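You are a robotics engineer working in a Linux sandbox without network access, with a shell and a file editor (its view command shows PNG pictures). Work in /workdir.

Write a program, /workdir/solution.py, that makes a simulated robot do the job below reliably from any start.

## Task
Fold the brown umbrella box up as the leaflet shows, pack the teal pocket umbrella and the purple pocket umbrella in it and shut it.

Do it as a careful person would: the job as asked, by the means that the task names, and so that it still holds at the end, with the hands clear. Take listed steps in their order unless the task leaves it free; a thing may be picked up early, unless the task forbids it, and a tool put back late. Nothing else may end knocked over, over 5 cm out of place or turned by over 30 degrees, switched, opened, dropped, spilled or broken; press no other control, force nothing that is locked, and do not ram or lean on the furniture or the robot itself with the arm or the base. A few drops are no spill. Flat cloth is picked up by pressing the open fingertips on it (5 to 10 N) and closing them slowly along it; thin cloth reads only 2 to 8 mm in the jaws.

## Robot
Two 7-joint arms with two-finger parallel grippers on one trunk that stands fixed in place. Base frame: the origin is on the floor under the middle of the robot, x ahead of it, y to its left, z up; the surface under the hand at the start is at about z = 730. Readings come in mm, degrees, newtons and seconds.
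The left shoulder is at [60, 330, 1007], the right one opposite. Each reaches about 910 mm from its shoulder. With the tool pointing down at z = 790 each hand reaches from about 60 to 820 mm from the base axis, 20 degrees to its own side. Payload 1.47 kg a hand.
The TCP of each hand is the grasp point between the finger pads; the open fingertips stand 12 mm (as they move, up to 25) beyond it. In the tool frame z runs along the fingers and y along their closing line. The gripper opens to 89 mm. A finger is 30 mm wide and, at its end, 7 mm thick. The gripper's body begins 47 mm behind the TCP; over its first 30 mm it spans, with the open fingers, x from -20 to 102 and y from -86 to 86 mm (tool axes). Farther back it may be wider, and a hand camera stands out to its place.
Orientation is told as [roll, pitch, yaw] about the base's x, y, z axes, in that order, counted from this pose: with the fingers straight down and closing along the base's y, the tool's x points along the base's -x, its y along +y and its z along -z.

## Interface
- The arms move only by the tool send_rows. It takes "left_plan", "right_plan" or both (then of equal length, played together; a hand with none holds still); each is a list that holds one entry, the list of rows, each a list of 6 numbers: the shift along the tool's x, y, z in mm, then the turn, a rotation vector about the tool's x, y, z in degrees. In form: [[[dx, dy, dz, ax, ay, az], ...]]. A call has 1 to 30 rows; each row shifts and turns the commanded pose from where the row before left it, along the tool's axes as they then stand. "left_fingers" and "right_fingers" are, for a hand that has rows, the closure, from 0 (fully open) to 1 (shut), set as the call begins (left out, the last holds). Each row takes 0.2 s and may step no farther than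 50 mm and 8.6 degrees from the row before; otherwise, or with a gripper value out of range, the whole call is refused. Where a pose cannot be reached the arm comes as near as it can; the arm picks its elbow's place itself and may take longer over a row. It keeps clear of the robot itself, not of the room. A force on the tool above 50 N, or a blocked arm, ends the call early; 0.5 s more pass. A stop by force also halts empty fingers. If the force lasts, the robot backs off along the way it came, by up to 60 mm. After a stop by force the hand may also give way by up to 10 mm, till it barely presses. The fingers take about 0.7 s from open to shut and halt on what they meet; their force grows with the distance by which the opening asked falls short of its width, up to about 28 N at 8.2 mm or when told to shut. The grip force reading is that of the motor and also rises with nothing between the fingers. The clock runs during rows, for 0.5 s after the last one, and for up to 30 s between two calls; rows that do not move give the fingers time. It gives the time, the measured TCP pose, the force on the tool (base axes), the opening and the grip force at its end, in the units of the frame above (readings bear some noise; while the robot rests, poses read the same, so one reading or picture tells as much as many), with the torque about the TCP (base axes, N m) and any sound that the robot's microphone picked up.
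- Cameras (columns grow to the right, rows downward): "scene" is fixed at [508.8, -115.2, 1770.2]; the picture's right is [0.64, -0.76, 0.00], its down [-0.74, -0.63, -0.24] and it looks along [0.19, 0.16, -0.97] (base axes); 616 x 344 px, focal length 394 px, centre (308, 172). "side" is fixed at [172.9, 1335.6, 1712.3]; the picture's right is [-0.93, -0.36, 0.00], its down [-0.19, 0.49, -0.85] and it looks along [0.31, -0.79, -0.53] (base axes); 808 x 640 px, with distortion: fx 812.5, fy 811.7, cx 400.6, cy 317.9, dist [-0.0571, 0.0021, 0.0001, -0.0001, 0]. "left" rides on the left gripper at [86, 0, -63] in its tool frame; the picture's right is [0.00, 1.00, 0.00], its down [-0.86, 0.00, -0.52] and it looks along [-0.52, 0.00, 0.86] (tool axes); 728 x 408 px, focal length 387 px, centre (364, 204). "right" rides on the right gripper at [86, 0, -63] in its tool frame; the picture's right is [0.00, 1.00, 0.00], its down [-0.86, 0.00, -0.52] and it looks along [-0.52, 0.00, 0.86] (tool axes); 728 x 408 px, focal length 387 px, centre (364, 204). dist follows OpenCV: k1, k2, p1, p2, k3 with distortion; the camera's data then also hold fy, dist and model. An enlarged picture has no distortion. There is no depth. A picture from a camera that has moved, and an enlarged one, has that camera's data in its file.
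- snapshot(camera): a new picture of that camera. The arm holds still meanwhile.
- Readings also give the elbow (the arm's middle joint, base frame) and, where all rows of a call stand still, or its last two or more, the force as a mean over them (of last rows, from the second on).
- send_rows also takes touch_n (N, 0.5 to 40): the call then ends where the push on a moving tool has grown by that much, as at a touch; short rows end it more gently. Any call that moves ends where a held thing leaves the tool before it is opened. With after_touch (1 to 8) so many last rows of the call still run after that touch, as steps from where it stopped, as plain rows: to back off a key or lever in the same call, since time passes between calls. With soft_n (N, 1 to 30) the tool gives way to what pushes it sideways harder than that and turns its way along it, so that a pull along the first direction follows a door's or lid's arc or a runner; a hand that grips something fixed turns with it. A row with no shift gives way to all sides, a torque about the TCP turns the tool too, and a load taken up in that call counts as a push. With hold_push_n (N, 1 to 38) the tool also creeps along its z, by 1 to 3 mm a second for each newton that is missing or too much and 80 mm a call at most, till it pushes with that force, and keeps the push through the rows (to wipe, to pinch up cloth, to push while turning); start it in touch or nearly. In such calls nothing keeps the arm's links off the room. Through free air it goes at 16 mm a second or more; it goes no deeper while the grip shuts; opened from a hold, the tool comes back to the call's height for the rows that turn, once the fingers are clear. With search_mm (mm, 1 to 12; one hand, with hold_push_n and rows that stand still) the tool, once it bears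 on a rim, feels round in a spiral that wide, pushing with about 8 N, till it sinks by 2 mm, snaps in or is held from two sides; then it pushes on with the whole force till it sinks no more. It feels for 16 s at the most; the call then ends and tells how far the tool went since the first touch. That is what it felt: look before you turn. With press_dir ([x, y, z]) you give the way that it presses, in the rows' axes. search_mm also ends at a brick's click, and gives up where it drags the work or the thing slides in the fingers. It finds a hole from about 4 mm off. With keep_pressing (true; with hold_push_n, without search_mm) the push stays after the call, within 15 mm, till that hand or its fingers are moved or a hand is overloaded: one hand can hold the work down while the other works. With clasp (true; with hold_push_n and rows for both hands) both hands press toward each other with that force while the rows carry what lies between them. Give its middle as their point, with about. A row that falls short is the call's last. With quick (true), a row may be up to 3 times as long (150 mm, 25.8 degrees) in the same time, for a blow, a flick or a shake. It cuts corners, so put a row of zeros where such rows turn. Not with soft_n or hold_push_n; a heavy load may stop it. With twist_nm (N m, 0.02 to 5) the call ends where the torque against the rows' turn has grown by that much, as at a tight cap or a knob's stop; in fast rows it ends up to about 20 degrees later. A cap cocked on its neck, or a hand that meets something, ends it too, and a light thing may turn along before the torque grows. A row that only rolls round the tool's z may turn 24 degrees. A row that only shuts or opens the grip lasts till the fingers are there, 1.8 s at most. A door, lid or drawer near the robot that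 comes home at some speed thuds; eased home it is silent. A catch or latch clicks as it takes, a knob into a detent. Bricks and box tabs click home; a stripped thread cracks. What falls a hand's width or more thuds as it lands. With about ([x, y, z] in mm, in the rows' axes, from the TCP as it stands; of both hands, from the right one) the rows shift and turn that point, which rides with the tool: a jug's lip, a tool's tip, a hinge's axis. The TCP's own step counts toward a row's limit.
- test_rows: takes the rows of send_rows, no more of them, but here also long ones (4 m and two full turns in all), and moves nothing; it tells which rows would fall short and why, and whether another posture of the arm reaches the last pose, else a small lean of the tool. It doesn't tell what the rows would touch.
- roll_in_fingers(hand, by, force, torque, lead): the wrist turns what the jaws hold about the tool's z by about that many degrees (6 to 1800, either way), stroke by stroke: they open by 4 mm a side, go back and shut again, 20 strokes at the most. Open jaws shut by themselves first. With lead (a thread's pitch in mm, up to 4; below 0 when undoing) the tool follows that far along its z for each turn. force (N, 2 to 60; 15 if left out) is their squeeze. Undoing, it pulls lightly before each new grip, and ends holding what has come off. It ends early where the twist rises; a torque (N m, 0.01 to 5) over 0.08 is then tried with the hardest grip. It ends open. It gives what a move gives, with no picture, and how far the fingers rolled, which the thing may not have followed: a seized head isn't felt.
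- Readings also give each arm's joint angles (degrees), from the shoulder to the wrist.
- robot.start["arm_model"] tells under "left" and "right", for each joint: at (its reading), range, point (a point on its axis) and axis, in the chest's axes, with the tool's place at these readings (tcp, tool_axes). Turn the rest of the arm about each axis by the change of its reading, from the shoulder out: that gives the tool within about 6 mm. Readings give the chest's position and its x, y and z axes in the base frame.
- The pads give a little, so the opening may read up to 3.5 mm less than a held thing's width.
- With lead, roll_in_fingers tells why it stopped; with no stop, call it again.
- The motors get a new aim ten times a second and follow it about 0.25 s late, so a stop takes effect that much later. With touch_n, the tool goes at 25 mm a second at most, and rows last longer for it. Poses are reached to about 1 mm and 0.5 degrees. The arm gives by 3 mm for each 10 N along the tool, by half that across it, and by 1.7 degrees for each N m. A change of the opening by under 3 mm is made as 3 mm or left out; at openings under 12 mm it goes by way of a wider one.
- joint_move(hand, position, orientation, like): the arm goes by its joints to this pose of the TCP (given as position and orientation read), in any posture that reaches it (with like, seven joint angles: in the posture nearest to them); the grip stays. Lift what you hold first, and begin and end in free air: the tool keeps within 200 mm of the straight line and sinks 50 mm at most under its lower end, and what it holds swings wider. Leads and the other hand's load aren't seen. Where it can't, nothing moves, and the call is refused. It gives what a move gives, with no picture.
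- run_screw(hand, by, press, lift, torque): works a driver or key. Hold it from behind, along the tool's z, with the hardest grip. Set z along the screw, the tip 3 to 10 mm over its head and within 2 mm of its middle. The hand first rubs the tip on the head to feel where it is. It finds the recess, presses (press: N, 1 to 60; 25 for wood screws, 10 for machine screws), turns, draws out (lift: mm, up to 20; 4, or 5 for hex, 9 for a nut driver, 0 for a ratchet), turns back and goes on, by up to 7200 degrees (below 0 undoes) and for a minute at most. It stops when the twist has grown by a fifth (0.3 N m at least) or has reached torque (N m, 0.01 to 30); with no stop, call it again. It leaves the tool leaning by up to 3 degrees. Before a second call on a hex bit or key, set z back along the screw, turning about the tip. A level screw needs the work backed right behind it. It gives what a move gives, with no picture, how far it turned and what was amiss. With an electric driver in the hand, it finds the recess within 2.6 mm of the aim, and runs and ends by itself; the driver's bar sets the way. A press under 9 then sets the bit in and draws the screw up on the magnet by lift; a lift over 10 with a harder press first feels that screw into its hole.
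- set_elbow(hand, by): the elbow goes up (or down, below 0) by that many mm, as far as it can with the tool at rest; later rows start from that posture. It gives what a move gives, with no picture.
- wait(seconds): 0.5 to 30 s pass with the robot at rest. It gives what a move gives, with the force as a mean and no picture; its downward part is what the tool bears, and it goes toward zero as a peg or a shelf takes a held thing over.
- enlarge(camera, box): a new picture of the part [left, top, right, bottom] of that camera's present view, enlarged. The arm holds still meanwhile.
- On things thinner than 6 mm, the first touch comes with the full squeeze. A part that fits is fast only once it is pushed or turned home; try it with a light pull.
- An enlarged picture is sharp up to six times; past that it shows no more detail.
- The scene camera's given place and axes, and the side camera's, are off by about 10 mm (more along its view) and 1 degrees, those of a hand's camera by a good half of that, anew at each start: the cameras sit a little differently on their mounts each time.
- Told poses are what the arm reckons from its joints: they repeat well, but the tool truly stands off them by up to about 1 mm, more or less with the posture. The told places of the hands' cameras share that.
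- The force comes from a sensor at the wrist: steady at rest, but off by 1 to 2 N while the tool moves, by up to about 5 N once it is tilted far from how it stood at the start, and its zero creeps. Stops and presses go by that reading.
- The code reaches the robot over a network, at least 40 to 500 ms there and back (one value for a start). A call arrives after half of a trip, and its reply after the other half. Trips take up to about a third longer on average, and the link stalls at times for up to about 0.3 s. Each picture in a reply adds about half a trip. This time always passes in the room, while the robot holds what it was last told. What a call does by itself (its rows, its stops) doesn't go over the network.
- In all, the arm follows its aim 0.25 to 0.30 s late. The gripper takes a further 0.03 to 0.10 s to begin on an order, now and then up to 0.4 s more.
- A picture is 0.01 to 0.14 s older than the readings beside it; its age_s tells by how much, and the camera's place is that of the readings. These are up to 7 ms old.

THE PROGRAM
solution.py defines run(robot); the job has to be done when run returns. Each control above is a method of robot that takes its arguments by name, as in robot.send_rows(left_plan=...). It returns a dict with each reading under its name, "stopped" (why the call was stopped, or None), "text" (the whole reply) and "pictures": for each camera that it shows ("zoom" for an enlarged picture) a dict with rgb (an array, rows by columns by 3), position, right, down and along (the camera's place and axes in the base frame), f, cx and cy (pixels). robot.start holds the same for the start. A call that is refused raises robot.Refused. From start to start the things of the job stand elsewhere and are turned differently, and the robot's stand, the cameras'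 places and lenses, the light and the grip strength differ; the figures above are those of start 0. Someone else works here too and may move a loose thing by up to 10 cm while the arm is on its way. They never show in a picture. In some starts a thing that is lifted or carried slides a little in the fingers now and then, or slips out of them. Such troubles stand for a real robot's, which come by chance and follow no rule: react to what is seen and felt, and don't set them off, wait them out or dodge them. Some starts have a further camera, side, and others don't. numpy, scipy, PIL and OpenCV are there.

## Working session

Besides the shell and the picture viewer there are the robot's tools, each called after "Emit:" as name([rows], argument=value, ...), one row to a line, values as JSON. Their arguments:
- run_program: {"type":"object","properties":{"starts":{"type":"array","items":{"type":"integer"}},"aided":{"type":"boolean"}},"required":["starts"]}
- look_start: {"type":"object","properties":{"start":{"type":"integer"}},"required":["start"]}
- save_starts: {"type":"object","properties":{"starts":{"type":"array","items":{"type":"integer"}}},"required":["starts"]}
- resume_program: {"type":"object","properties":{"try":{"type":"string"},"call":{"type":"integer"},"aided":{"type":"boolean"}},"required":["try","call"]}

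Start 0 reads:
time: 0.0
left_position: [424.4, 185.9, 1010.1]
left_orientation: [-0.1, -0.1, 0.1]
left_ft_force: [0.0, 0.0, 0.0]
left_torque: [0.0, 0.0, 0.0]
left_finger_gap: 88.8
left_finger_force: 0.1
left_joint angles: [38.5, -17.1, -15.1, 126.7, -4.7, 69.8, -154.3]
left_elbow: [38.9, 364.1, 1301.9]
right_position: [441.5, -141.6, 1021.4]
right_orientation: [0.0, 0.0, -0.1]
right_ft_force: [0.0, 0.0, 0.0]
right_torque: [0.0, 0.0, 0.0]
right_finger_gap: 88.8
right_finger_force: 0.2
right_joint angles: [83.3, -17.0, -50.8, 118.5, -13.7, 72.9, -142.1]
right_elbow: [94.1, -388.0, 1296.8]
chest position: [0.0, 0.0, 1007.0]
chest axes: [[1.0, 0.0004, 0.0], [-0.0004, 1.0, 0.0], [0.0, 0.0, 1.0]]
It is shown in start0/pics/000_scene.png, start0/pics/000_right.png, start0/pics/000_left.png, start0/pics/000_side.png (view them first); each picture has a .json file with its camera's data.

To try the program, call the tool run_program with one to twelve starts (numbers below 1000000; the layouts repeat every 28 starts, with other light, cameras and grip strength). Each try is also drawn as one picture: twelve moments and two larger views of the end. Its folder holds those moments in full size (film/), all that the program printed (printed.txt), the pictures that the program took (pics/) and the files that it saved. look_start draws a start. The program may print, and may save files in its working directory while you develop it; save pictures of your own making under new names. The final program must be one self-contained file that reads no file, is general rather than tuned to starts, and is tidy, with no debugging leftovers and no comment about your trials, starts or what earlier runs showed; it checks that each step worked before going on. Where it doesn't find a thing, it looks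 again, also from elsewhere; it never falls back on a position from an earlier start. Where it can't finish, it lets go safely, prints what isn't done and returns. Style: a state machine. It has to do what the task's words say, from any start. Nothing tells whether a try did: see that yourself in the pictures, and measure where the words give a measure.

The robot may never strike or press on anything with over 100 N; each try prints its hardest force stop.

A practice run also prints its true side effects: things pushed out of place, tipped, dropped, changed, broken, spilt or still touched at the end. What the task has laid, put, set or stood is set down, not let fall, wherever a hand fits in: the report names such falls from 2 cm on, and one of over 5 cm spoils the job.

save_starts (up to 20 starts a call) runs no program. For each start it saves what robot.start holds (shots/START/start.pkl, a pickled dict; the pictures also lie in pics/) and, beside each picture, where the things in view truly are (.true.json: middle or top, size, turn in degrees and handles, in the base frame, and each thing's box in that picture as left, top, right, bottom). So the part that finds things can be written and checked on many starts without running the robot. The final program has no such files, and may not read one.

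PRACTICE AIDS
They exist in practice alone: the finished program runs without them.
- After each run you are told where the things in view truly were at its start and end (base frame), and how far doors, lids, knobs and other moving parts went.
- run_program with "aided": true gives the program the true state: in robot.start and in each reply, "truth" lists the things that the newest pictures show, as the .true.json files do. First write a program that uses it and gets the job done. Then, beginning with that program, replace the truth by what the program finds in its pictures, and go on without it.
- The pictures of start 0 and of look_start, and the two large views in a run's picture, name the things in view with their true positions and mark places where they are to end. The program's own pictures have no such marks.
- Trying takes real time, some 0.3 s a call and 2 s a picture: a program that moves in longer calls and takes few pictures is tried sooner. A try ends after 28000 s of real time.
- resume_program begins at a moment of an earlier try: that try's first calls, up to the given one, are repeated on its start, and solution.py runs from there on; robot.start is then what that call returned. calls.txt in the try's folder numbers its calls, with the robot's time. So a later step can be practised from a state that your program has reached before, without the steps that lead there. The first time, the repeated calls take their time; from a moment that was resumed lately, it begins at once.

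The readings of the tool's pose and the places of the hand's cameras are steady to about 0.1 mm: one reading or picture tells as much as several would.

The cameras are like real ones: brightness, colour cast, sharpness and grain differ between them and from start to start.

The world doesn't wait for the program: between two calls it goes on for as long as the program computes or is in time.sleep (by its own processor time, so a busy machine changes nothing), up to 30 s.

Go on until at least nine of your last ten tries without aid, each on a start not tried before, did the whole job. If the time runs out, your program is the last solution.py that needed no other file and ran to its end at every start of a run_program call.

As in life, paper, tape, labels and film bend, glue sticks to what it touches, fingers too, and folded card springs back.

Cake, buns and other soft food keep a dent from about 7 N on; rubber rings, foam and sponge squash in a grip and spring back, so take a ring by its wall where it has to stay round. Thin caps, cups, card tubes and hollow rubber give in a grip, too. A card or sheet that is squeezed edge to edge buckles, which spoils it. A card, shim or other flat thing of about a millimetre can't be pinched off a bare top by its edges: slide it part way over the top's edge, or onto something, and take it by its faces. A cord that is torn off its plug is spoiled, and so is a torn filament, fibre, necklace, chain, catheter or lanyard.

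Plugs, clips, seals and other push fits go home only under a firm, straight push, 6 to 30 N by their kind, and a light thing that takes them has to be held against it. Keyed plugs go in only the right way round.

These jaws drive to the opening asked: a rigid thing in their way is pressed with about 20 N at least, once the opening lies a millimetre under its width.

```bash
cd /workdir; ls -laR . | head -50; nproc; free -g; python3 -V; python3 -c "import numpy, scipy, cv2, PIL; print(numpy.__version__, scipy.__version__, cv2.__version__, PIL.__version__)"
```

```text
.:
total 16
drwxr-xr-x  4 agent agent 4096 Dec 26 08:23 .
drwxr-xr-x 22 root  root  4096 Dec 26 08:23 ..
drwxr-xr-x  2 agent agent 4096 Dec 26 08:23 pics
drwxr-xr-x  3 agent agent 4096 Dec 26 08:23 start0

./pics:
total 8
drwxr-xr-x 2 agent agent 4096 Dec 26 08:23 .
drwxr-xr-x 4 agent agent 4096 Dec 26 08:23 ..

./start0:
total 12
drwxr-xr-x 3 agent agent 4096 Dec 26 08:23 .
drwxr-xr-x 4 agent agent 4096 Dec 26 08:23 ..
drwxr-xr-x 2 agent agent 4096 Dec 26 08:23 pics

./start0/pics:
total 1728
drwxr-xr-x 2 agent agent   4096 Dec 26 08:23 .
drwxr-xr-x 3 agent agent   4096 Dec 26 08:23 ..
-rw-r--r-- 1 agent agent    193 Jan  1  1970 000_left.json
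-rw-r--r-- 1 agent agent 377487 Jan  1  1970 000_left.png
-rw-r--r-- 1 agent agent    195 Jan  1  1970 000_right.json
-rw-r--r-- 1 agent agent 433454 Jan  1  1970 000_right.png
-rw-r--r-- 1 agent agent    197 Jan  1  1970 000_scene.json
-rw-r--r-- 1 agent agent 326753 Jan  1  1970 000_scene.png
-rw-r--r-- 1 agent agent    277 Jan  1  1970 000_side.json
-rw-r--r-- 1 agent agent 598455 Jan  1  1970 000_side.png
2
               total        used        free      shared  buff/cache   available
Mem:               3           0           3           0           0           3
Swap:              0           0           0
Python 3.13.15
2.3.5 1.16.1 4.12.0 12.3.0
```

View /workdir/start0/pics/000_scene.png

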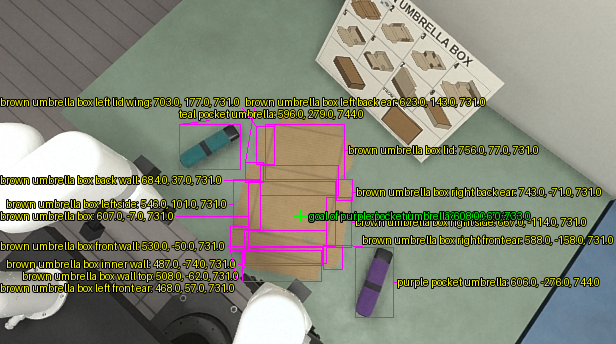

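View /workdir/start0/pics/000_side.png

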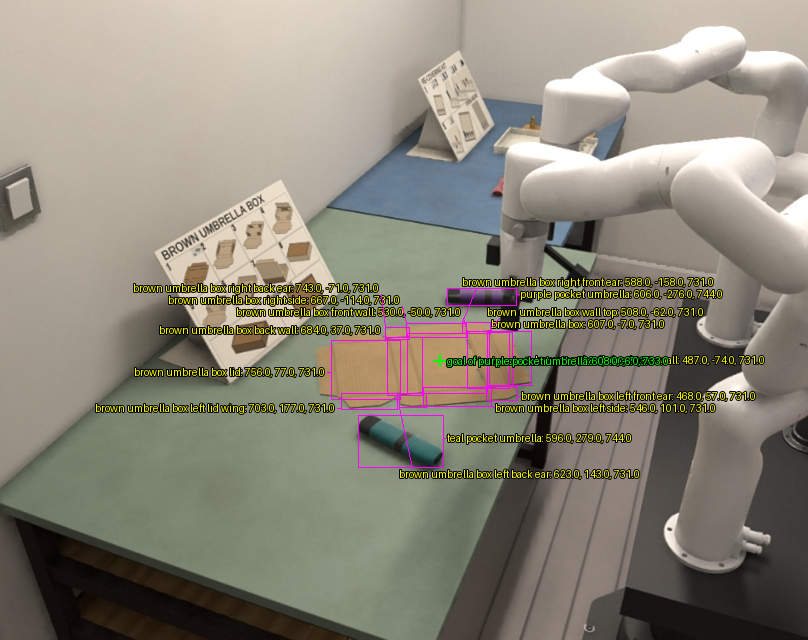

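View /workdir/start0/pics/000_left.png

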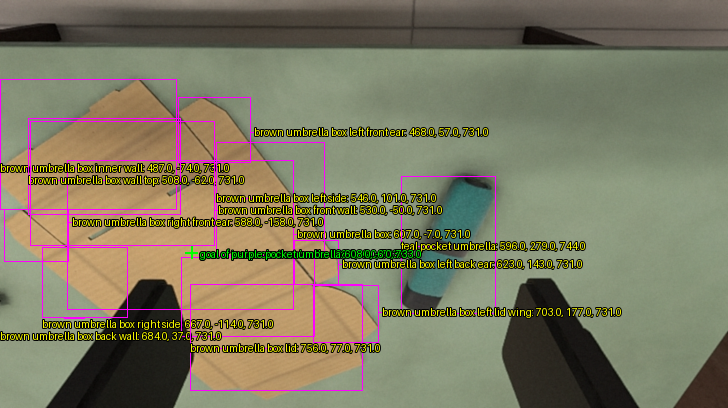

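View /workdir/start0/pics/000_right.png

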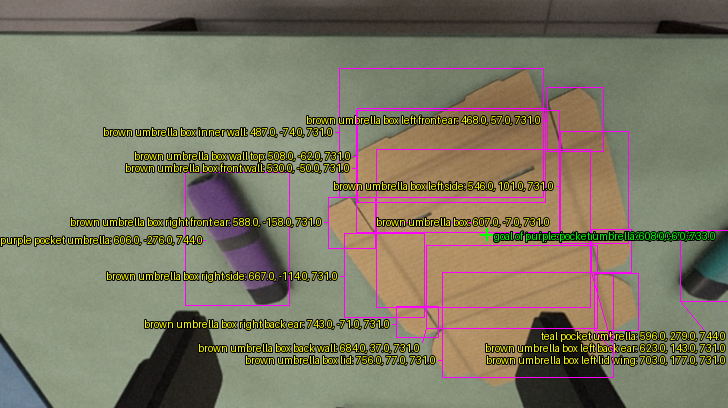

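Emit:
save_starts(starts=[0,1,2,3,4,5,6,7,8,9,10,11,12,13])

```text
shots/0: start.pkl, pics/000_scene.true.json, pics/000_right.true.json, pics/000_left.true.json, pics/000_side.true.json
shots/1: start.pkl, pics/000_scene.true.json, pics/000_right.true.json, pics/000_left.true.json, pics/000_side.true.json
shots/2: start.pkl, pics/000_scene.true.json, pics/000_right.true.json, pics/000_left.true.json, pics/000_side.true.json
shots/3: start.pkl, pics/000_scene.true.json, pics/000_right.true.json, pics/000_left.true.json, pics/000_side.true.json
shots/4: start.pkl, pics/000_scene.true.json, pics/000_right.true.json, pics/000_left.true.json, pics/000_side.true.json
shots/5: start.pkl, pics/000_scene.true.json, pics/000_right.true.json, pics/000_left.true.json, pics/000_side.true.json
shots/6: start.pkl, pics/000_scene.true.json, pics/000_right.true.json, pics/000_left.true.json, pics/000_side.true.json
shots/7: start.pkl, pics/000_scene.true.json, pics/000_right.true.json, pics/000_left.true.json, pics/000_side.true.json
shots/8: start.pkl, pics/000_scene.true.json, pics/000_right.true.json, pics/000_left.true.json, pics/000_side.true.json
shots/9: start.pkl, pics/000_scene.true.json, pics/000_right.true.json, pics/000_left.true.json, pics/000_side.true.json
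shots/10: start.pkl, pics/000_scene.true.json, pics/000_right.true.json, pics/000_left.true.json, pics/000_side.true.json
shots/11: start.pkl, pics/000_scene.true.json, pics/000_right.true.json, pics/000_left.true.json, pics/000_side.true.json
shots/12: start.pkl, pics/000_scene.true.json, pics/000_right.true.json, pics/000_left.true.json, pics/000_side.true.json
shots/13: start.pkl, pics/000_scene.true.json, pics/000_right.true.json, pics/000_left.true.json, pics/000_side.true.json
```

```bash
cd /workdir; cat start0/pics/*.json; ls -R shots | head -40
```

```text
{"position": [338.5, 185.4, 1074.0], "right": [-0.0012, 1.0, -0.0024], "down": [0.8548, 0.0022, 0.519], "along": [0.519, -0.0015, -0.8548], "f": 387.3, "cx": 364.0, "cy": 204.0, "age_s": 0.044}{"position": [354.8, -141.0, 1084.9], "right": [0.0011, 1.0, -0.0024], "down": [0.8555, 0.0003, 0.5177], "along": [0.5177, -0.0026, -0.8555], "f": 387.3, "cx": 364.0, "cy": 204.0, "age_s": 0.043}{"position": [508.8, -115.2, 1770.2], "right": [0.6449, -0.7643, 0.0], "down": [-0.7411, -0.6253, -0.2446], "along": [0.1869, 0.1577, -0.9696], "f": 394.3, "cx": 308.0, "cy": 172.0, "age_s": 0.074}{"position": [172.9, 1335.6, 1712.3], "right": [-0.9323, -0.3618, 0.0], "down": [-0.1904, 0.4905, -0.8504], "along": [0.3076, -0.7928, -0.5262], "f": 812.5, "cx": 400.6, "cy": 317.9, "fy": 811.7, "dist": [-0.0571, 0.0021, 0.0001, -0.0001, 0], "model": "radial", "age_s": 0.095}shots:
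0
1
10
11
12
13
2
3
4
5
6
7
8
9

shots/0:
pics
start.pkl

shots/0/pics:
000_left.json
000_left.png
000_left.true.json
000_right.json
000_right.png
000_right.true.json
000_scene.json
000_scene.png
000_scene.true.json
000_side.json
000_side.png
000_side.true.json

shots/1:
pics
start.pkl

shots/1/pics:
000_left.json
```

```bash
cd /workdir; cat shots/0/pics/000_scene.true.json; echo; python3 -c "
import pickle
s=pickle.load(open('shots/0/start.pkl','rb'))
for k,v in s.items():
    if k=='pictures':
        for c,p in v.items(): print(c,{kk:(vv if kk!='rgb' else vv.shape) for kk,vv in p.items()})
    else: print(k,':',v)
"
```

```text
{"time_s": 0.0, "things": [{"name": "brown umbrella box", "centre": [607.0, -7.0, 731.0], "size": [203.0, 133.0, 3.0], "yaw": -61.0, "tilt": 0, "foot_top_z": [730.0, 733.0], "box": [248, 181, 335, 246]}, {"name": "teal pocket umbrella", "centre": [596.0, 279.0, 744.0], "size": [46.0, 170.0, 28.0], "yaw": -105.0, "tilt": 0, "foot_top_z": [730.0, 758.0], "box": [179, 124, 240, 169]}, {"name": "brown umbrella box inside", "top": [608.0, -6.0, 733.0], "size": [176.0, 96.0], "yaw": -61.0}, {"name": "purple pocket umbrella", "centre": [606.0, -276.0, 744.0], "size": [46.0, 170.0, 28.0], "yaw": -72.0, "tilt": 0, "foot_top_z": [730.0, 758.0], "box": [355, 247, 393, 317]}, {"name": "brown umbrella box inner wall", "centre": [487.0, -74.0, 731.0], "handles": [[475.0, -80.0, 731.0]], "moves": "turns", "axis": [-0.49, 0.87, 0.0], "pivot": [505.0, -63.0, 731.0], "now": 0.0, "shut_open": [90.0, 0.0], "box": [242, 250, 321, 281]}, {"name": "brown umbrella box wall top", "centre": [508.0, -62.0, 731.0], "moves": "turns", "axis": [-0.49, 0.87, 0.0], "pivot": [511.0, -60.0, 731.0], "now": -0.0, "shut_open": [90.0, 0.0], "box": [245, 247, 322, 265]}, {"name":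 "brown umbrella box left front ear", "centre": [468.0, 57.0, 731.0], "handles": [[454.0, 39.0, 731.0]], "moves": "turns", "axis": [-0.49, 0.87, 0.0], "pivot": [491.0, 70.0, 731.0], "now": -0.0, "shut_open": [90.0, 0.0], "box": [230, 226, 248, 250]}, {"name": "brown umbrella box left side", "centre": [546.0, 101.0, 731.0], "moves": "turns", "axis": [0.87, 0.49, 0.0], "pivot": [557.0, 82.0, 731.0], "now": 0.0, "shut_open": [90.0, 0.0], "box": [233, 179, 260, 229]}, {"name": "brown umbrella box front wall", "centre": [530.0, -50.0, 731.0], "moves": "turns", "axis": [-0.49, 0.87, 0.0], "pivot": [548.0, -39.0, 731.0], "now": -0.0, "shut_open": [90.0, 0.0], "box": [244, 230, 326, 263]}, {"name": "brown umbrella box right front ear", "centre": [588.0, -158.0, 731.0], "handles": [[568.0, -165.0, 731.0]], "moves": "turns", "axis": [-0.49, 0.87, 0.0], "pivot": [612.0, -145.0, 731.0], "now": -0.0, "shut_open": [90.0, 0.0], "box": [323, 245, 342, 269]}, {"name": "brown umbrella box left back ear", "centre": [623.0, 143.0, 731.0], "handles": [[643.0, 145.0, 731.0]], "moves": "turns", "axis": [0.49, -0.87, 0.0], "pivot": [601.0, 132.0, 731.0], "now": 0.0, "shut_open": [90.0, 0.0], "box": [245, 162, 263, 182]}, {"name": "brown umbrella box right side", "centre": [667.0, -114.0, 731.0], "moves": "turns", "axis": [-0.87, -0.49, 0.0], "pivot": [656.0, -95.0, 731.0], "now": 0.0, "shut_open": [90.0, 0.0], "box": [326, 197, 351, 247]}, {"name": "brown umbrella box left lid wing", "centre": [703.0, 177.0, 731.0], "handles": [[706.0, 191.0, 731.0]], "moves": "turns", "axis": [0.87, 0.49, 0.0], "pivot": [709.0, 162.0, 731.0], "now": 0.0, "shut_open": [90.0, 0.0], "box": [256, 126, 274, 164]}, {"name": "brown umbrella box back wall", "centre": [684.0, 37.0, 731.0], "moves": "turns", "axis": [0.49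, -0.87, 0.0], "pivot": [665.0, 26.0, 731.0], "now": -0.0, "shut_open": [90.0, 0.0], "box": [260, 165, 338, 195]}, {"name": "brown umbrella box right back ear", "centre": [743.0, -71.0, 731.0], "handles": [[757.0, -59.0, 731.0]], "moves": "turns", "axis": [0.49, -0.87, 0.0], "pivot": [722.0, -84.0, 731.0], "now": 0.0, "shut_open": [90.0, 0.0], "box": [336, 179, 352, 200]}, {"name": "brown umbrella box lid", "centre": [756.0, 77.0, 731.0], "moves": "turns", "axis": [0.49, -0.87, 0.0], "pivot": [702.0, 47.0, 731.0], "now": -0.0, "shut_open": [90.0, 0.0], "box": [265, 124, 344, 179]}]}
stopped : None
text : time: 0.0
left_position: [424.4, 185.9, 1010.1]
left_orientation: [-0.1, -0.1, 0.1]
left_ft_force: [0.0, 0.0, 0.0]
left_torque: [0.0, 0.0, 0.0]
left_finger_gap: 88.8
left_finger_force: 0.1
left_joint angles: [38.5, -17.1, -15.1, 126.7, -4.7, 69.8, -154.3]
left_elbow: [38.9, 364.1, 1301.9]
right_position: [441.5, -141.6, 1021.4]
right_orientation: [0.0, 0.0, -0.1]
right_ft_force: [0.0, 0.0, 0.0]
right_torque: [0.0, 0.0, 0.0]
right_finger_gap: 88.8
right_finger_force: 0.2
right_joint angles: [83.3, -17.0, -50.8, 118.5, -13.7, 72.9, -142.1]
right_elbow: [94.1, -388.0, 1296.8]
chest position: [0.0, 0.0, 1007.0]
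chest axes: [[1.0, 0.0004, 0.0], [-0.0004, 1.0, 0.0], [0.0, 0.0, 1.0]]
time : 0.0
left_position : [424.4, 185.9, 1010.1]
left_orientation : [-0.1, -0.1, 0.1]
left_ft_force : [0.0, 0.0, 0.0]
left_torque : [0.0, 0.0, 0.0]
left_finger_gap : 88.8
left_finger_force : 0.1
left_joint angles : [38.5, -17.1, -15.1, 126.7, -4.7, 69.8, -154.3]
left_elbow : [38.9, 364.1, 1301.9]
right_position : [441.5, -141.6, 1021.4]
right_orientation : [0.0, 0.0, -0.1]
right_ft_force : [0.0, 0.0, 0.0]
right_torque : [0.0, 0.0, 0.0]
right_finger_gap : 88.8
right_finger_force : 0.2
right_joint angles : [83.3, -17.0, -50.8, 118.5, -13.7, 72.9, -142.1]
right_elbow : [94.1, -388.0, 1296.8]
chest position : [0.0, 0.0, 1007.0]
chest axes : [[1.0, 0.0004, 0.0], [-0.0004, 1.0, 0.0], [0.0, 0.0, 1.0]]
scene {'position': array([ 508.8, -115.2, 1770.2]), 'right': array([ 0.6449, -0.7643,  0.    ]), 'down': array([-0.7411, -0.6253, -0.2446]), 'along': array([ 0.1869,  0.1577, -0.9696]), 'f': 394.3, 'cx': 308.0, 'cy': 172.0, 'age_s': 0.074, 'rgb': (344, 616, 3)}
right {'position': array([ 354.8, -141. , 1084.9]), 'right': array([ 0.0011,  1.    , -0.0024]), 'down': array([8.555e-01, 3.000e-04, 5.177e-01]), 'along': array([ 0.5177, -0.0026, -0.8555]), 'f': 387.3, 'cx': 364.0, 'cy': 204.0, 'age_s': 0.043, 'rgb': (408, 728, 3)}
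left {'position': array([ 338.5,  185.4, 1074. ]), 'right': array([-0.0012,  1.    , -0.0024]), 'down': array([0.8548, 0.0022, 0.519 ]), 'along': array([ 0.519 , -0.0015, -0.8548]), 'f': 387.3, 'cx': 364.0, 'cy': 204.0, 'age_s': 0.044, 'rgb': (408, 728, 3)}
side {'position': array([ 172.9, 1335.6, 1712.3]), 'right': array([-0.9323, -0.3618,  0.    ]), 'down': array([-0.1904,  0.4905, -0.8504]), 'along': array([ 0.3076, -0.7928, -0.5262]), 'f': 812.5, 'cx': 400.6, 'cy': 317.9, 'fy': 811.7, 'dist': array([-0.0571,  0.0021,  0.0001, -0.0001,  0.    ]), 'model': 'radial', 'age_s': 0.095, 'rgb': (640, 808, 3)}
arm_model : {'left': {'at': [38.54, -17.06, -15.1, 126.7, -4.66, 69.77, -154.28], 'range': [[-175.0, 175.0], [-116.0, 118.0], [-175.0, 175.0], [-3.0, 181.0], [-175.0, 175.0], [-95.0, 178.0], [-175.0, 175.0]], 'point': [[60.0, 330.0, 0.0], [60.0, 330.0, 0.0], [-7.2, 383.6, 280.1], [39.2, 364.1, 295.0], [355.7, 218.8, 249.6], [355.7, 218.8, 249.6], [424.3, 185.8, 152.8]], 'axis': [[0.0, 0.0, -1.0], [0.623, 0.7822, 0.0], [0.2295, -0.1828, -0.956], [0.4067, 0.9103, -0.0764], [-0.8461, 0.4069, 0.3442], [0.4334, 0.9012, -0.0002], [-0.0015, 0.0009, 1.0]], 'slides': [False, False, False, False, False, False, False], 'tcp': [424.5, 185.7, 3.0], 'tool_axes': [[-1.0, -0.0007, -0.0015], [-0.0007, 1.0, -0.0009], [0.0015, -0.0009, -1.0]]}, 'right': {'at': [83.27, -16.97, -50.78, 118.5, -13.73, 72.92, -142.06], 'range': [[-175.0, 175.0], [-116.0, 118.0], [-175.0, 175.0], [-3.0, 181.0], [-175.0, 175.0], [-95.0, 178.0], [-175.0, 175.0]], 'point': [[60.0, -330.0, 0.0], [60.0, -330.0, 0.0], [50.0, -414.9, 280.2], [94.1, -388.1, 289.9], [381.3, -188.2, 261.2], [381.3, -188.2, 261.2], [441.3, -141.6, 164.1]], 'axis': [[0.0, 0.0, 1.0], [-0.9931, 0.1171, 0.0], [-0.0342, -0.2898, 0.9565], [-0.5412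, 0.8099, 0.2261], [0.7547, 0.5864, -0.2942], [-0.6138, 0.7895, -0.0008], [0.0002, -0.0009, -1.0]], 'slides': [False, False, False, False, False, False, False], 'tcp': [441.4, -141.7, 14.3], 'tool_axes': [[-1.0, 0.0014, -0.0002], [0.0014, 1.0, -0.0009], [0.0002, -0.0009, -1.0]]}}
```

Emit:
save_starts(starts=[14,15,16,17,18,19,20,21,22,23,24,25,26,27])

```text
shots/14: start.pkl, pics/000_scene.true.json, pics/000_right.true.json, pics/000_left.true.json, pics/000_side.true.json
shots/15: start.pkl, pics/000_scene.true.json, pics/000_right.true.json, pics/000_left.true.json, pics/000_side.true.json
shots/16: start.pkl, pics/000_scene.true.json, pics/000_right.true.json, pics/000_left.true.json, pics/000_side.true.json
shots/17: start.pkl, pics/000_scene.true.json, pics/000_right.true.json, pics/000_left.true.json, pics/000_side.true.json
shots/18: start.pkl, pics/000_scene.true.json, pics/000_right.true.json, pics/000_left.true.json, pics/000_side.true.json
shots/19: start.pkl, pics/000_scene.true.json, pics/000_right.true.json, pics/000_left.true.json, pics/000_side.true.json
shots/20: start.pkl, pics/000_scene.true.json, pics/000_right.true.json, pics/000_left.true.json, pics/000_side.true.json
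shots/21: start.pkl, pics/000_scene.true.json, pics/000_right.true.json, pics/000_left.true.json, pics/000_side.true.json
shots/22: start.pkl, pics/000_scene.true.json, pics/000_right.true.json, pics/000_left.true.json, pics/000_side.true.json
shots/23: start.pkl, pics/000_scene.true.json, pics/000_right.true.json, pics/000_left.true.json, pics/000_side.true.json
shots/24: start.pkl, pics/000_scene.true.json, pics/000_right.true.json, pics/000_left.true.json, pics/000_side.true.json
shots/25: start.pkl, pics/000_scene.true.json, pics/000_right.true.json, pics/000_left.true.json, pics/000_side.true.json
shots/26: start.pkl, pics/000_scene.true.json, pics/000_right.true.json, pics/000_left.true.json, pics/000_side.true.json
shots/27: start.pkl, pics/000_scene.true.json, pics/000_right.true.json, pics/000_left.true.json, pics/000_side.true.json
```

```bash
cd /workdir; mkdir -p tools view; cat > tools/sum.py <<'E'
import json,glob,pickle,numpy as np
from PIL import Image, ImageDraw
for i in range(28):
    T={}
    for f in glob.glob(f'shots/{i}/pics/*.true.json'):
        for t in json.load(open(f))['things']: T[t['name']]=t
    s=pickle.load(open(f'shots/{i}/start.pkl','rb'))
    b=T['brown umbrella box']
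    c=np.array(b['centre'][:2]); 
    lid=np.array(T['brown umbrella box lid']['centre'][:2])-c
    print(i,b['centre'],b['size'],b['yaw'],'liddir %.1f'%np.degrees(np.arctan2(lid[1],lid[0])),[(n[:4],T[n]['centre'],T[n]['size'],T[n]['yaw']) for n in ['teal pocket umbrella','purple pocket umbrella'] if n in T], list(s['pictures']), [n for n in T if 'umbrella' not in n])
    if i==0: print(list(T))
W=Image.new('RGB',(616*3,344*5))
for k in range(2):
  for j in range(14):
    s=pickle.load(open(f'shots/{k*14+j}/start.pkl','rb'))
    im=Image.fromarray(s['pictures']['scene']['rgb']); 
    ImageDraw.Draw(im).text((5,5),str(k*14+j),fill='red')
    W.paste(im,((j%3)*616,(j//3)*344))
  W.save(f'view/scenes{k}.png')
E
python3 tools/sum.py
```

```text
0 [607.0, -7.0, 731.0] [203.0, 133.0, 3.0] -61.0 liddir 29.4 [('teal', [596.0, 279.0, 744.0], [46.0, 170.0, 28.0], -105.0), ('purp', [606.0, -276.0, 744.0], [46.0, 170.0, 28.0], -72.0)] ['scene', 'right', 'left', 'side'] []
['brown umbrella box', 'teal pocket umbrella', 'brown umbrella box inside', 'purple pocket umbrella', 'brown umbrella box inner wall', 'brown umbrella box wall top', 'brown umbrella box left front ear', 'brown umbrella box left side', 'brown umbrella box front wall', 'brown umbrella box right front ear', 'brown umbrella box left back ear', 'brown umbrella box right side', 'brown umbrella box left lid wing', 'brown umbrella box back wall', 'brown umbrella box right back ear', 'brown umbrella box lid']Traceback (most recent call last):
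  File "/workdir/tools/sum.py", line 10, in <module>
    lid=np.array(T['brown umbrella box lid']['centre'][:2])-c
                 ~^^^^^^^^^^^^^^^^^^^^^^^^^^
KeyError: 'brown umbrella box lid'
```

View /workdir/view/scenes0.png

```text
The path /workdir/view/scenes0.png does not exist. Please provide a valid path.
```

View /workdir/view/scenes1.png

```text
The path /workdir/view/scenes1.png does not exist. Please provide a valid path.
```

```bash
cd /workdir; cat > tools/sum.py <<'E'
import json,glob,pickle,numpy as np
from PIL import Image, ImageDraw
for i in range(28):
    T={}
    for f in glob.glob(f'shots/{i}/pics/*.true.json'):
        for t in json.load(open(f))['things']: T[t['name']]=t
    s=pickle.load(open(f'shots/{i}/start.pkl','rb'))
    b=T['brown umbrella box']
    c=np.array(b['centre'][:2]); 
    n=[k for k in T if 'front wall' in k or 'back wall' in k or 'lid' in k]
    d=[]
    for k in n:
        v=np.array(T[k]['centre'][:2])-c
        d.append((k[19:],round(np.degrees(np.arctan2(v[1],v[0]))),round(np.hypot(*v))))
    print(i,b['centre'],b['size'],b['yaw'],d[:2],[(n[:4],T[n]['centre'],T[n]['size'],T[n]['yaw']) for n in ['teal pocket umbrella','purple pocket umbrella'] if n in T], 'side' in s['pictures'], [n for n in T if 'umbrella' not in n], len(T))
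W=Image.new('RGB',(616*3,344*5))
for k in range(2):
  for j in range(14):
    s=pickle.load(open(f'shots/{k*14+j}/start.pkl','rb'))
    im=Image.fromarray(s['pictures']['scene']['rgb']); 
    ImageDraw.Draw(im).text((5,5),str(k*14+j),fill='red')
    W.paste(im,((j%3)*616,(j//3)*344))
  W.save(f'view/scenes{k}.png')
E
python3 tools/sum.py
```

```text
0 [607.0, -7.0, 731.0] [203.0, 133.0, 3.0] -61.0 [('front wall', -151, 88), ('left lid wing', 62, 208)] [('teal', [596.0, 279.0, 744.0], [46.0, 170.0, 28.0], -105.0), ('purp', [606.0, -276.0, 744.0], [46.0, 170.0, 28.0], -72.0)] True [] 16
1 [536.0, 41.0, 731.0] [203.0, 133.0, 3.0] -108.0 [('front wall', 162, 89), ('back wall', -19, 88)] [('teal', [580.0, 268.0, 744.0], [46.0, 170.0, 28.0], -100.0), ('purp', [552.0, -279.0, 744.0], [46.0, 170.0, 28.0], -99.0)] True [] 16
2 [540.0, -34.0, 731.0] [203.0, 133.0, 3.0] -108.0 [('front wall', 162, 88), ('back wall', -18, 89)] [('teal', [586.0, 241.0, 744.0], [46.0, 170.0, 28.0], -103.0), ('purp', [554.0, -289.0, 744.0], [46.0, 170.0, 28.0], -111.0)] True [] 16
3 [583.0, -110.0, 731.0] [203.0, 133.0, 3.0] -54.0 [('front wall', -145, 88), ('left lid wing', 69, 207)] [('teal', [597.0, 174.0, 744.0], [46.0, 170.0, 28.0], -89.0), ('purp', [608.0, -343.0, 744.0], [46.0, 170.0, 28.0], -53.0)] True [] 16
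4 [538.0, -46.0, 731.0] [203.0, 133.0, 3.0] -114.0 [('front wall', 157, 88), ('right lid wing', -57, 208)] [('teal', [576.0, 233.0, 744.0], [46.0, 170.0, 28.0], -92.0), ('purp', [554.0, -288.0, 744.0], [46.0, 170.0, 28.0], -88.0)] True [] 16
5 [566.0, -5.0, 731.0] [203.0, 133.0, 3.0] -75.0 [('front wall', -165, 88), ('back wall', 15, 89)] [('teal', [543.0, 222.0, 744.0], [46.0, 170.0, 28.0], -74.0), ('purp', [564.0, -322.0, 744.0], [46.0, 170.0, 28.0], -102.0)] True [] 12
6 [475.0, 56.0, 731.0] [203.0, 133.0, 3.0] -90.0 [('front wall', 179, 89), ('right lid wing', -33, 207)] [('teal', [526.0, 321.0, 744.0], [46.0, 170.0, 28.0], -71.0), ('purp', [518.0, -217.0, 744.0], [46.0, 170.0, 28.0], -91.0)] True [] 16
7 [524.0, 27.0, 731.0] [203.0, 133.0, 3.0] -90.0 [('front wall', 179, 89), ('back wall', 0, 88)] [('teal', [567.0, 292.0, 744.0], [46.0, 170.0, 28.0], -108.0), ('purp', [567.0, -252.0, 744.0], [46.0, 170.0, 28.0], -113.0)] True [] 16
8 [554.0, 61.0, 731.0] [203.0, 133.0, 3.0] -65.0 [('front wall', -155, 88), ('back wall', 25, 88)] [('teal', [539.0, 333.0, 744.0], [46.0, 170.0, 28.0], -116.0), ('purp', [538.0, -188.0, 744.0], [46.0, 170.0, 28.0], -91.0)] True [] 16
9 [514.0, -11.0, 731.0] [203.0, 133.0, 3.0] -117.0 [('right lid wing', -61, 208), ('front wall', 153, 89)] [('teal', [545.0, 259.0, 744.0], [46.0, 170.0, 28.0], -122.0), ('purp', [487.0, -304.0, 744.0], [46.0, 170.0, 28.0], -98.0)] True [] 16
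10 [580.0, 53.0, 731.0] [203.0, 133.0, 3.0] -105.0 [('front wall', 166, 89), ('back wall', -15, 88)] [('teal', [577.0, 314.0, 744.0], [46.0, 170.0, 28.0], -76.0), ('purp', [556.0, -214.0, 744.0], [46.0, 170.0, 28.0], -105.0)] True [] 16
11 [572.0, -109.0, 731.0] [203.0, 133.0, 3.0] -85.0 [('front wall', -175, 88), ('back wall', 5, 88)] [('teal', [573.0, 170.0, 744.0], [46.0, 170.0, 28.0], -119.0), ('purp', [567.0, -362.0, 744.0], [46.0, 170.0, 28.0], -100.0)] True [] 12
12 [508.0, -22.0, 731.0] [203.0, 133.0, 3.0] -65.0 [('front wall', -155, 88), ('left lid wing', 58, 208)] [('teal', [520.0, 244.0, 744.0], [46.0, 170.0, 28.0], -77.0), ('purp', [517.0, -294.0, 744.0], [46.0, 170.0, 28.0], -90.0)] True [] 16
13 [483.0, -7.0, 731.0] [203.0, 133.0, 3.0] -114.0 [('left lid wing', 9, 208), ('right lid wing', -57, 208)] [('teal', [497.0, 266.0, 744.0], [46.0, 170.0, 28.0], -100.0), ('purp', [489.0, -242.0, 744.0], [46.0, 170.0, 28.0], -110.0)] True [] 16
14 [481.0, 25.0, 731.0] [203.0, 133.0, 3.0] -77.0 [('left lid wing', 46, 208), ('lid', 13, 171)] [('teal', [488.0, 273.0, 744.0], [46.0, 170.0, 28.0], -85.0), ('purp', [517.0, -242.0, 744.0], [46.0, 170.0, 28.0], -83.0)] True ['box leaflet'] 16
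15 [477.0, 41.0, 731.0] [203.0, 133.0, 3.0] -75.0 [('front wall', -165, 88), ('back wall', 15, 89)] [('teal', [504.0, 275.0, 744.0], [46.0, 170.0, 28.0], -82.0), ('purp', [514.0, -236.0, 744.0], [46.0, 170.0, 28.0], -83.0)] True [] 16
16 [590.0, 1.0, 731.0] [203.0, 133.0, 3.0] -82.0 [('front wall', -172, 88), ('back wall', 8, 88)] [('teal', [595.0, 270.0, 744.0], [46.0, 170.0, 28.0], -98.0), ('purp', [587.0, -264.0, 744.0], [46.0, 170.0, 28.0], -108.0)] True [] 14
17 [522.0, 124.0, 731.0] [203.0, 133.0, 3.0] -71.0 [('front wall', -161, 89), ('back wall', 18, 89)] [('teal', [593.0, 397.0, 744.0], [46.0, 170.0, 28.0], -128.0), ('purp', [557.0, -176.0, 744.0], [46.0, 170.0, 28.0], -114.0)] True [] 16
18 [517.0, -100.0, 731.0] [203.0, 133.0, 3.0] -115.0 [('right lid wing', -58, 208), ('front wall', 155, 88)] [('teal', [535.0, 203.0, 744.0], [46.0, 170.0, 28.0], -83.0), ('purp', [488.0, -351.0, 744.0], [46.0, 170.0, 28.0], -96.0)] True [] 16
19 [575.0, 42.0, 731.0] [203.0, 133.0, 3.0] -106.0 [('front wall', 164, 88), ('back wall', -16, 88)] [('teal', [554.0, 316.0, 744.0], [46.0, 170.0, 28.0], -78.0), ('purp', [556.0, -207.0, 744.0], [46.0, 170.0, 28.0], -90.0)] True [] 16
20 [537.0, -94.0, 731.0] [203.0, 133.0, 3.0] -108.0 [('right lid wing', -51, 208), ('front wall', 162, 89)] [('teal', [578.0, 220.0, 744.0], [46.0, 170.0, 28.0], -73.0), ('purp', [549.0, -369.0, 744.0], [46.0, 170.0, 28.0], -85.0)] True [] 16
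21 [598.0, -4.0, 731.0] [203.0, 133.0, 3.0] -65.0 [('front wall', -155, 89), ('back wall', 26, 88)] [('teal', [607.0, 290.0, 744.0], [46.0, 170.0, 28.0], -116.0), ('purp', [612.0, -245.0, 744.0], [46.0, 170.0, 28.0], -116.0)] True [] 13
22 [545.0, -7.0, 731.0] [203.0, 133.0, 3.0] -68.0 [('front wall', -158, 88), ('left lid wing', 55, 207)] [('teal', [574.0, 263.0, 744.0], [46.0, 170.0, 28.0], -90.0), ('purp', [567.0, -245.0, 744.0], [46.0, 170.0, 28.0], -113.0)] True [] 16
23 [550.0, -72.0, 731.0] [203.0, 133.0, 3.0] -108.0 [('front wall', 162, 88), ('back wall', -17, 88)] [('teal', [537.0, 186.0, 744.0], [46.0, 170.0, 28.0], -102.0), ('purp', [562.0, -351.0, 744.0], [46.0, 170.0, 28.0], -77.0)] True [] 16
24 [566.0, 44.0, 731.0] [203.0, 133.0, 3.0] -86.0 [('front wall', -177, 88), ('back wall', 4, 89)] [('teal', [591.0, 294.0, 744.0], [46.0, 170.0, 28.0], -114.0), ('purp', [536.0, -261.0, 744.0], [46.0, 170.0, 28.0], -109.0)] True [] 16
25 [553.0, 34.0, 731.0] [203.0, 133.0, 3.0] -70.0 [('left lid wing', 53, 208), ('back wall', 20, 89)] [('teal', [587.0, 291.0, 744.0], [46.0, 170.0, 28.0], -102.0), ('purp', [541.0, -250.0, 744.0], [46.0, 170.0, 28.0], -117.0)] True [] 16
26 [485.0, 7.0, 731.0] [203.0, 133.0, 3.0] -62.0 [('left lid wing', 61, 208), ('back wall', 28, 88)] [('teal', [521.0, 294.0, 744.0], [46.0, 170.0, 28.0], -92.0), ('purp', [510.0, -277.0, 744.0], [46.0, 170.0, 28.0], -75.0)] True [] 16
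27 [537.0, -13.0, 731.0] [203.0, 133.0, 3.0] -109.0 [('front wall', 161, 88), ('back wall', -19, 89)] [('teal', [572.0, 240.0, 744.0], [46.0, 170.0, 28.0], -113.0), ('purp', [568.0, -307.0, 744.0], [46.0, 170.0, 28.0], -120.0)] True [] 16
```

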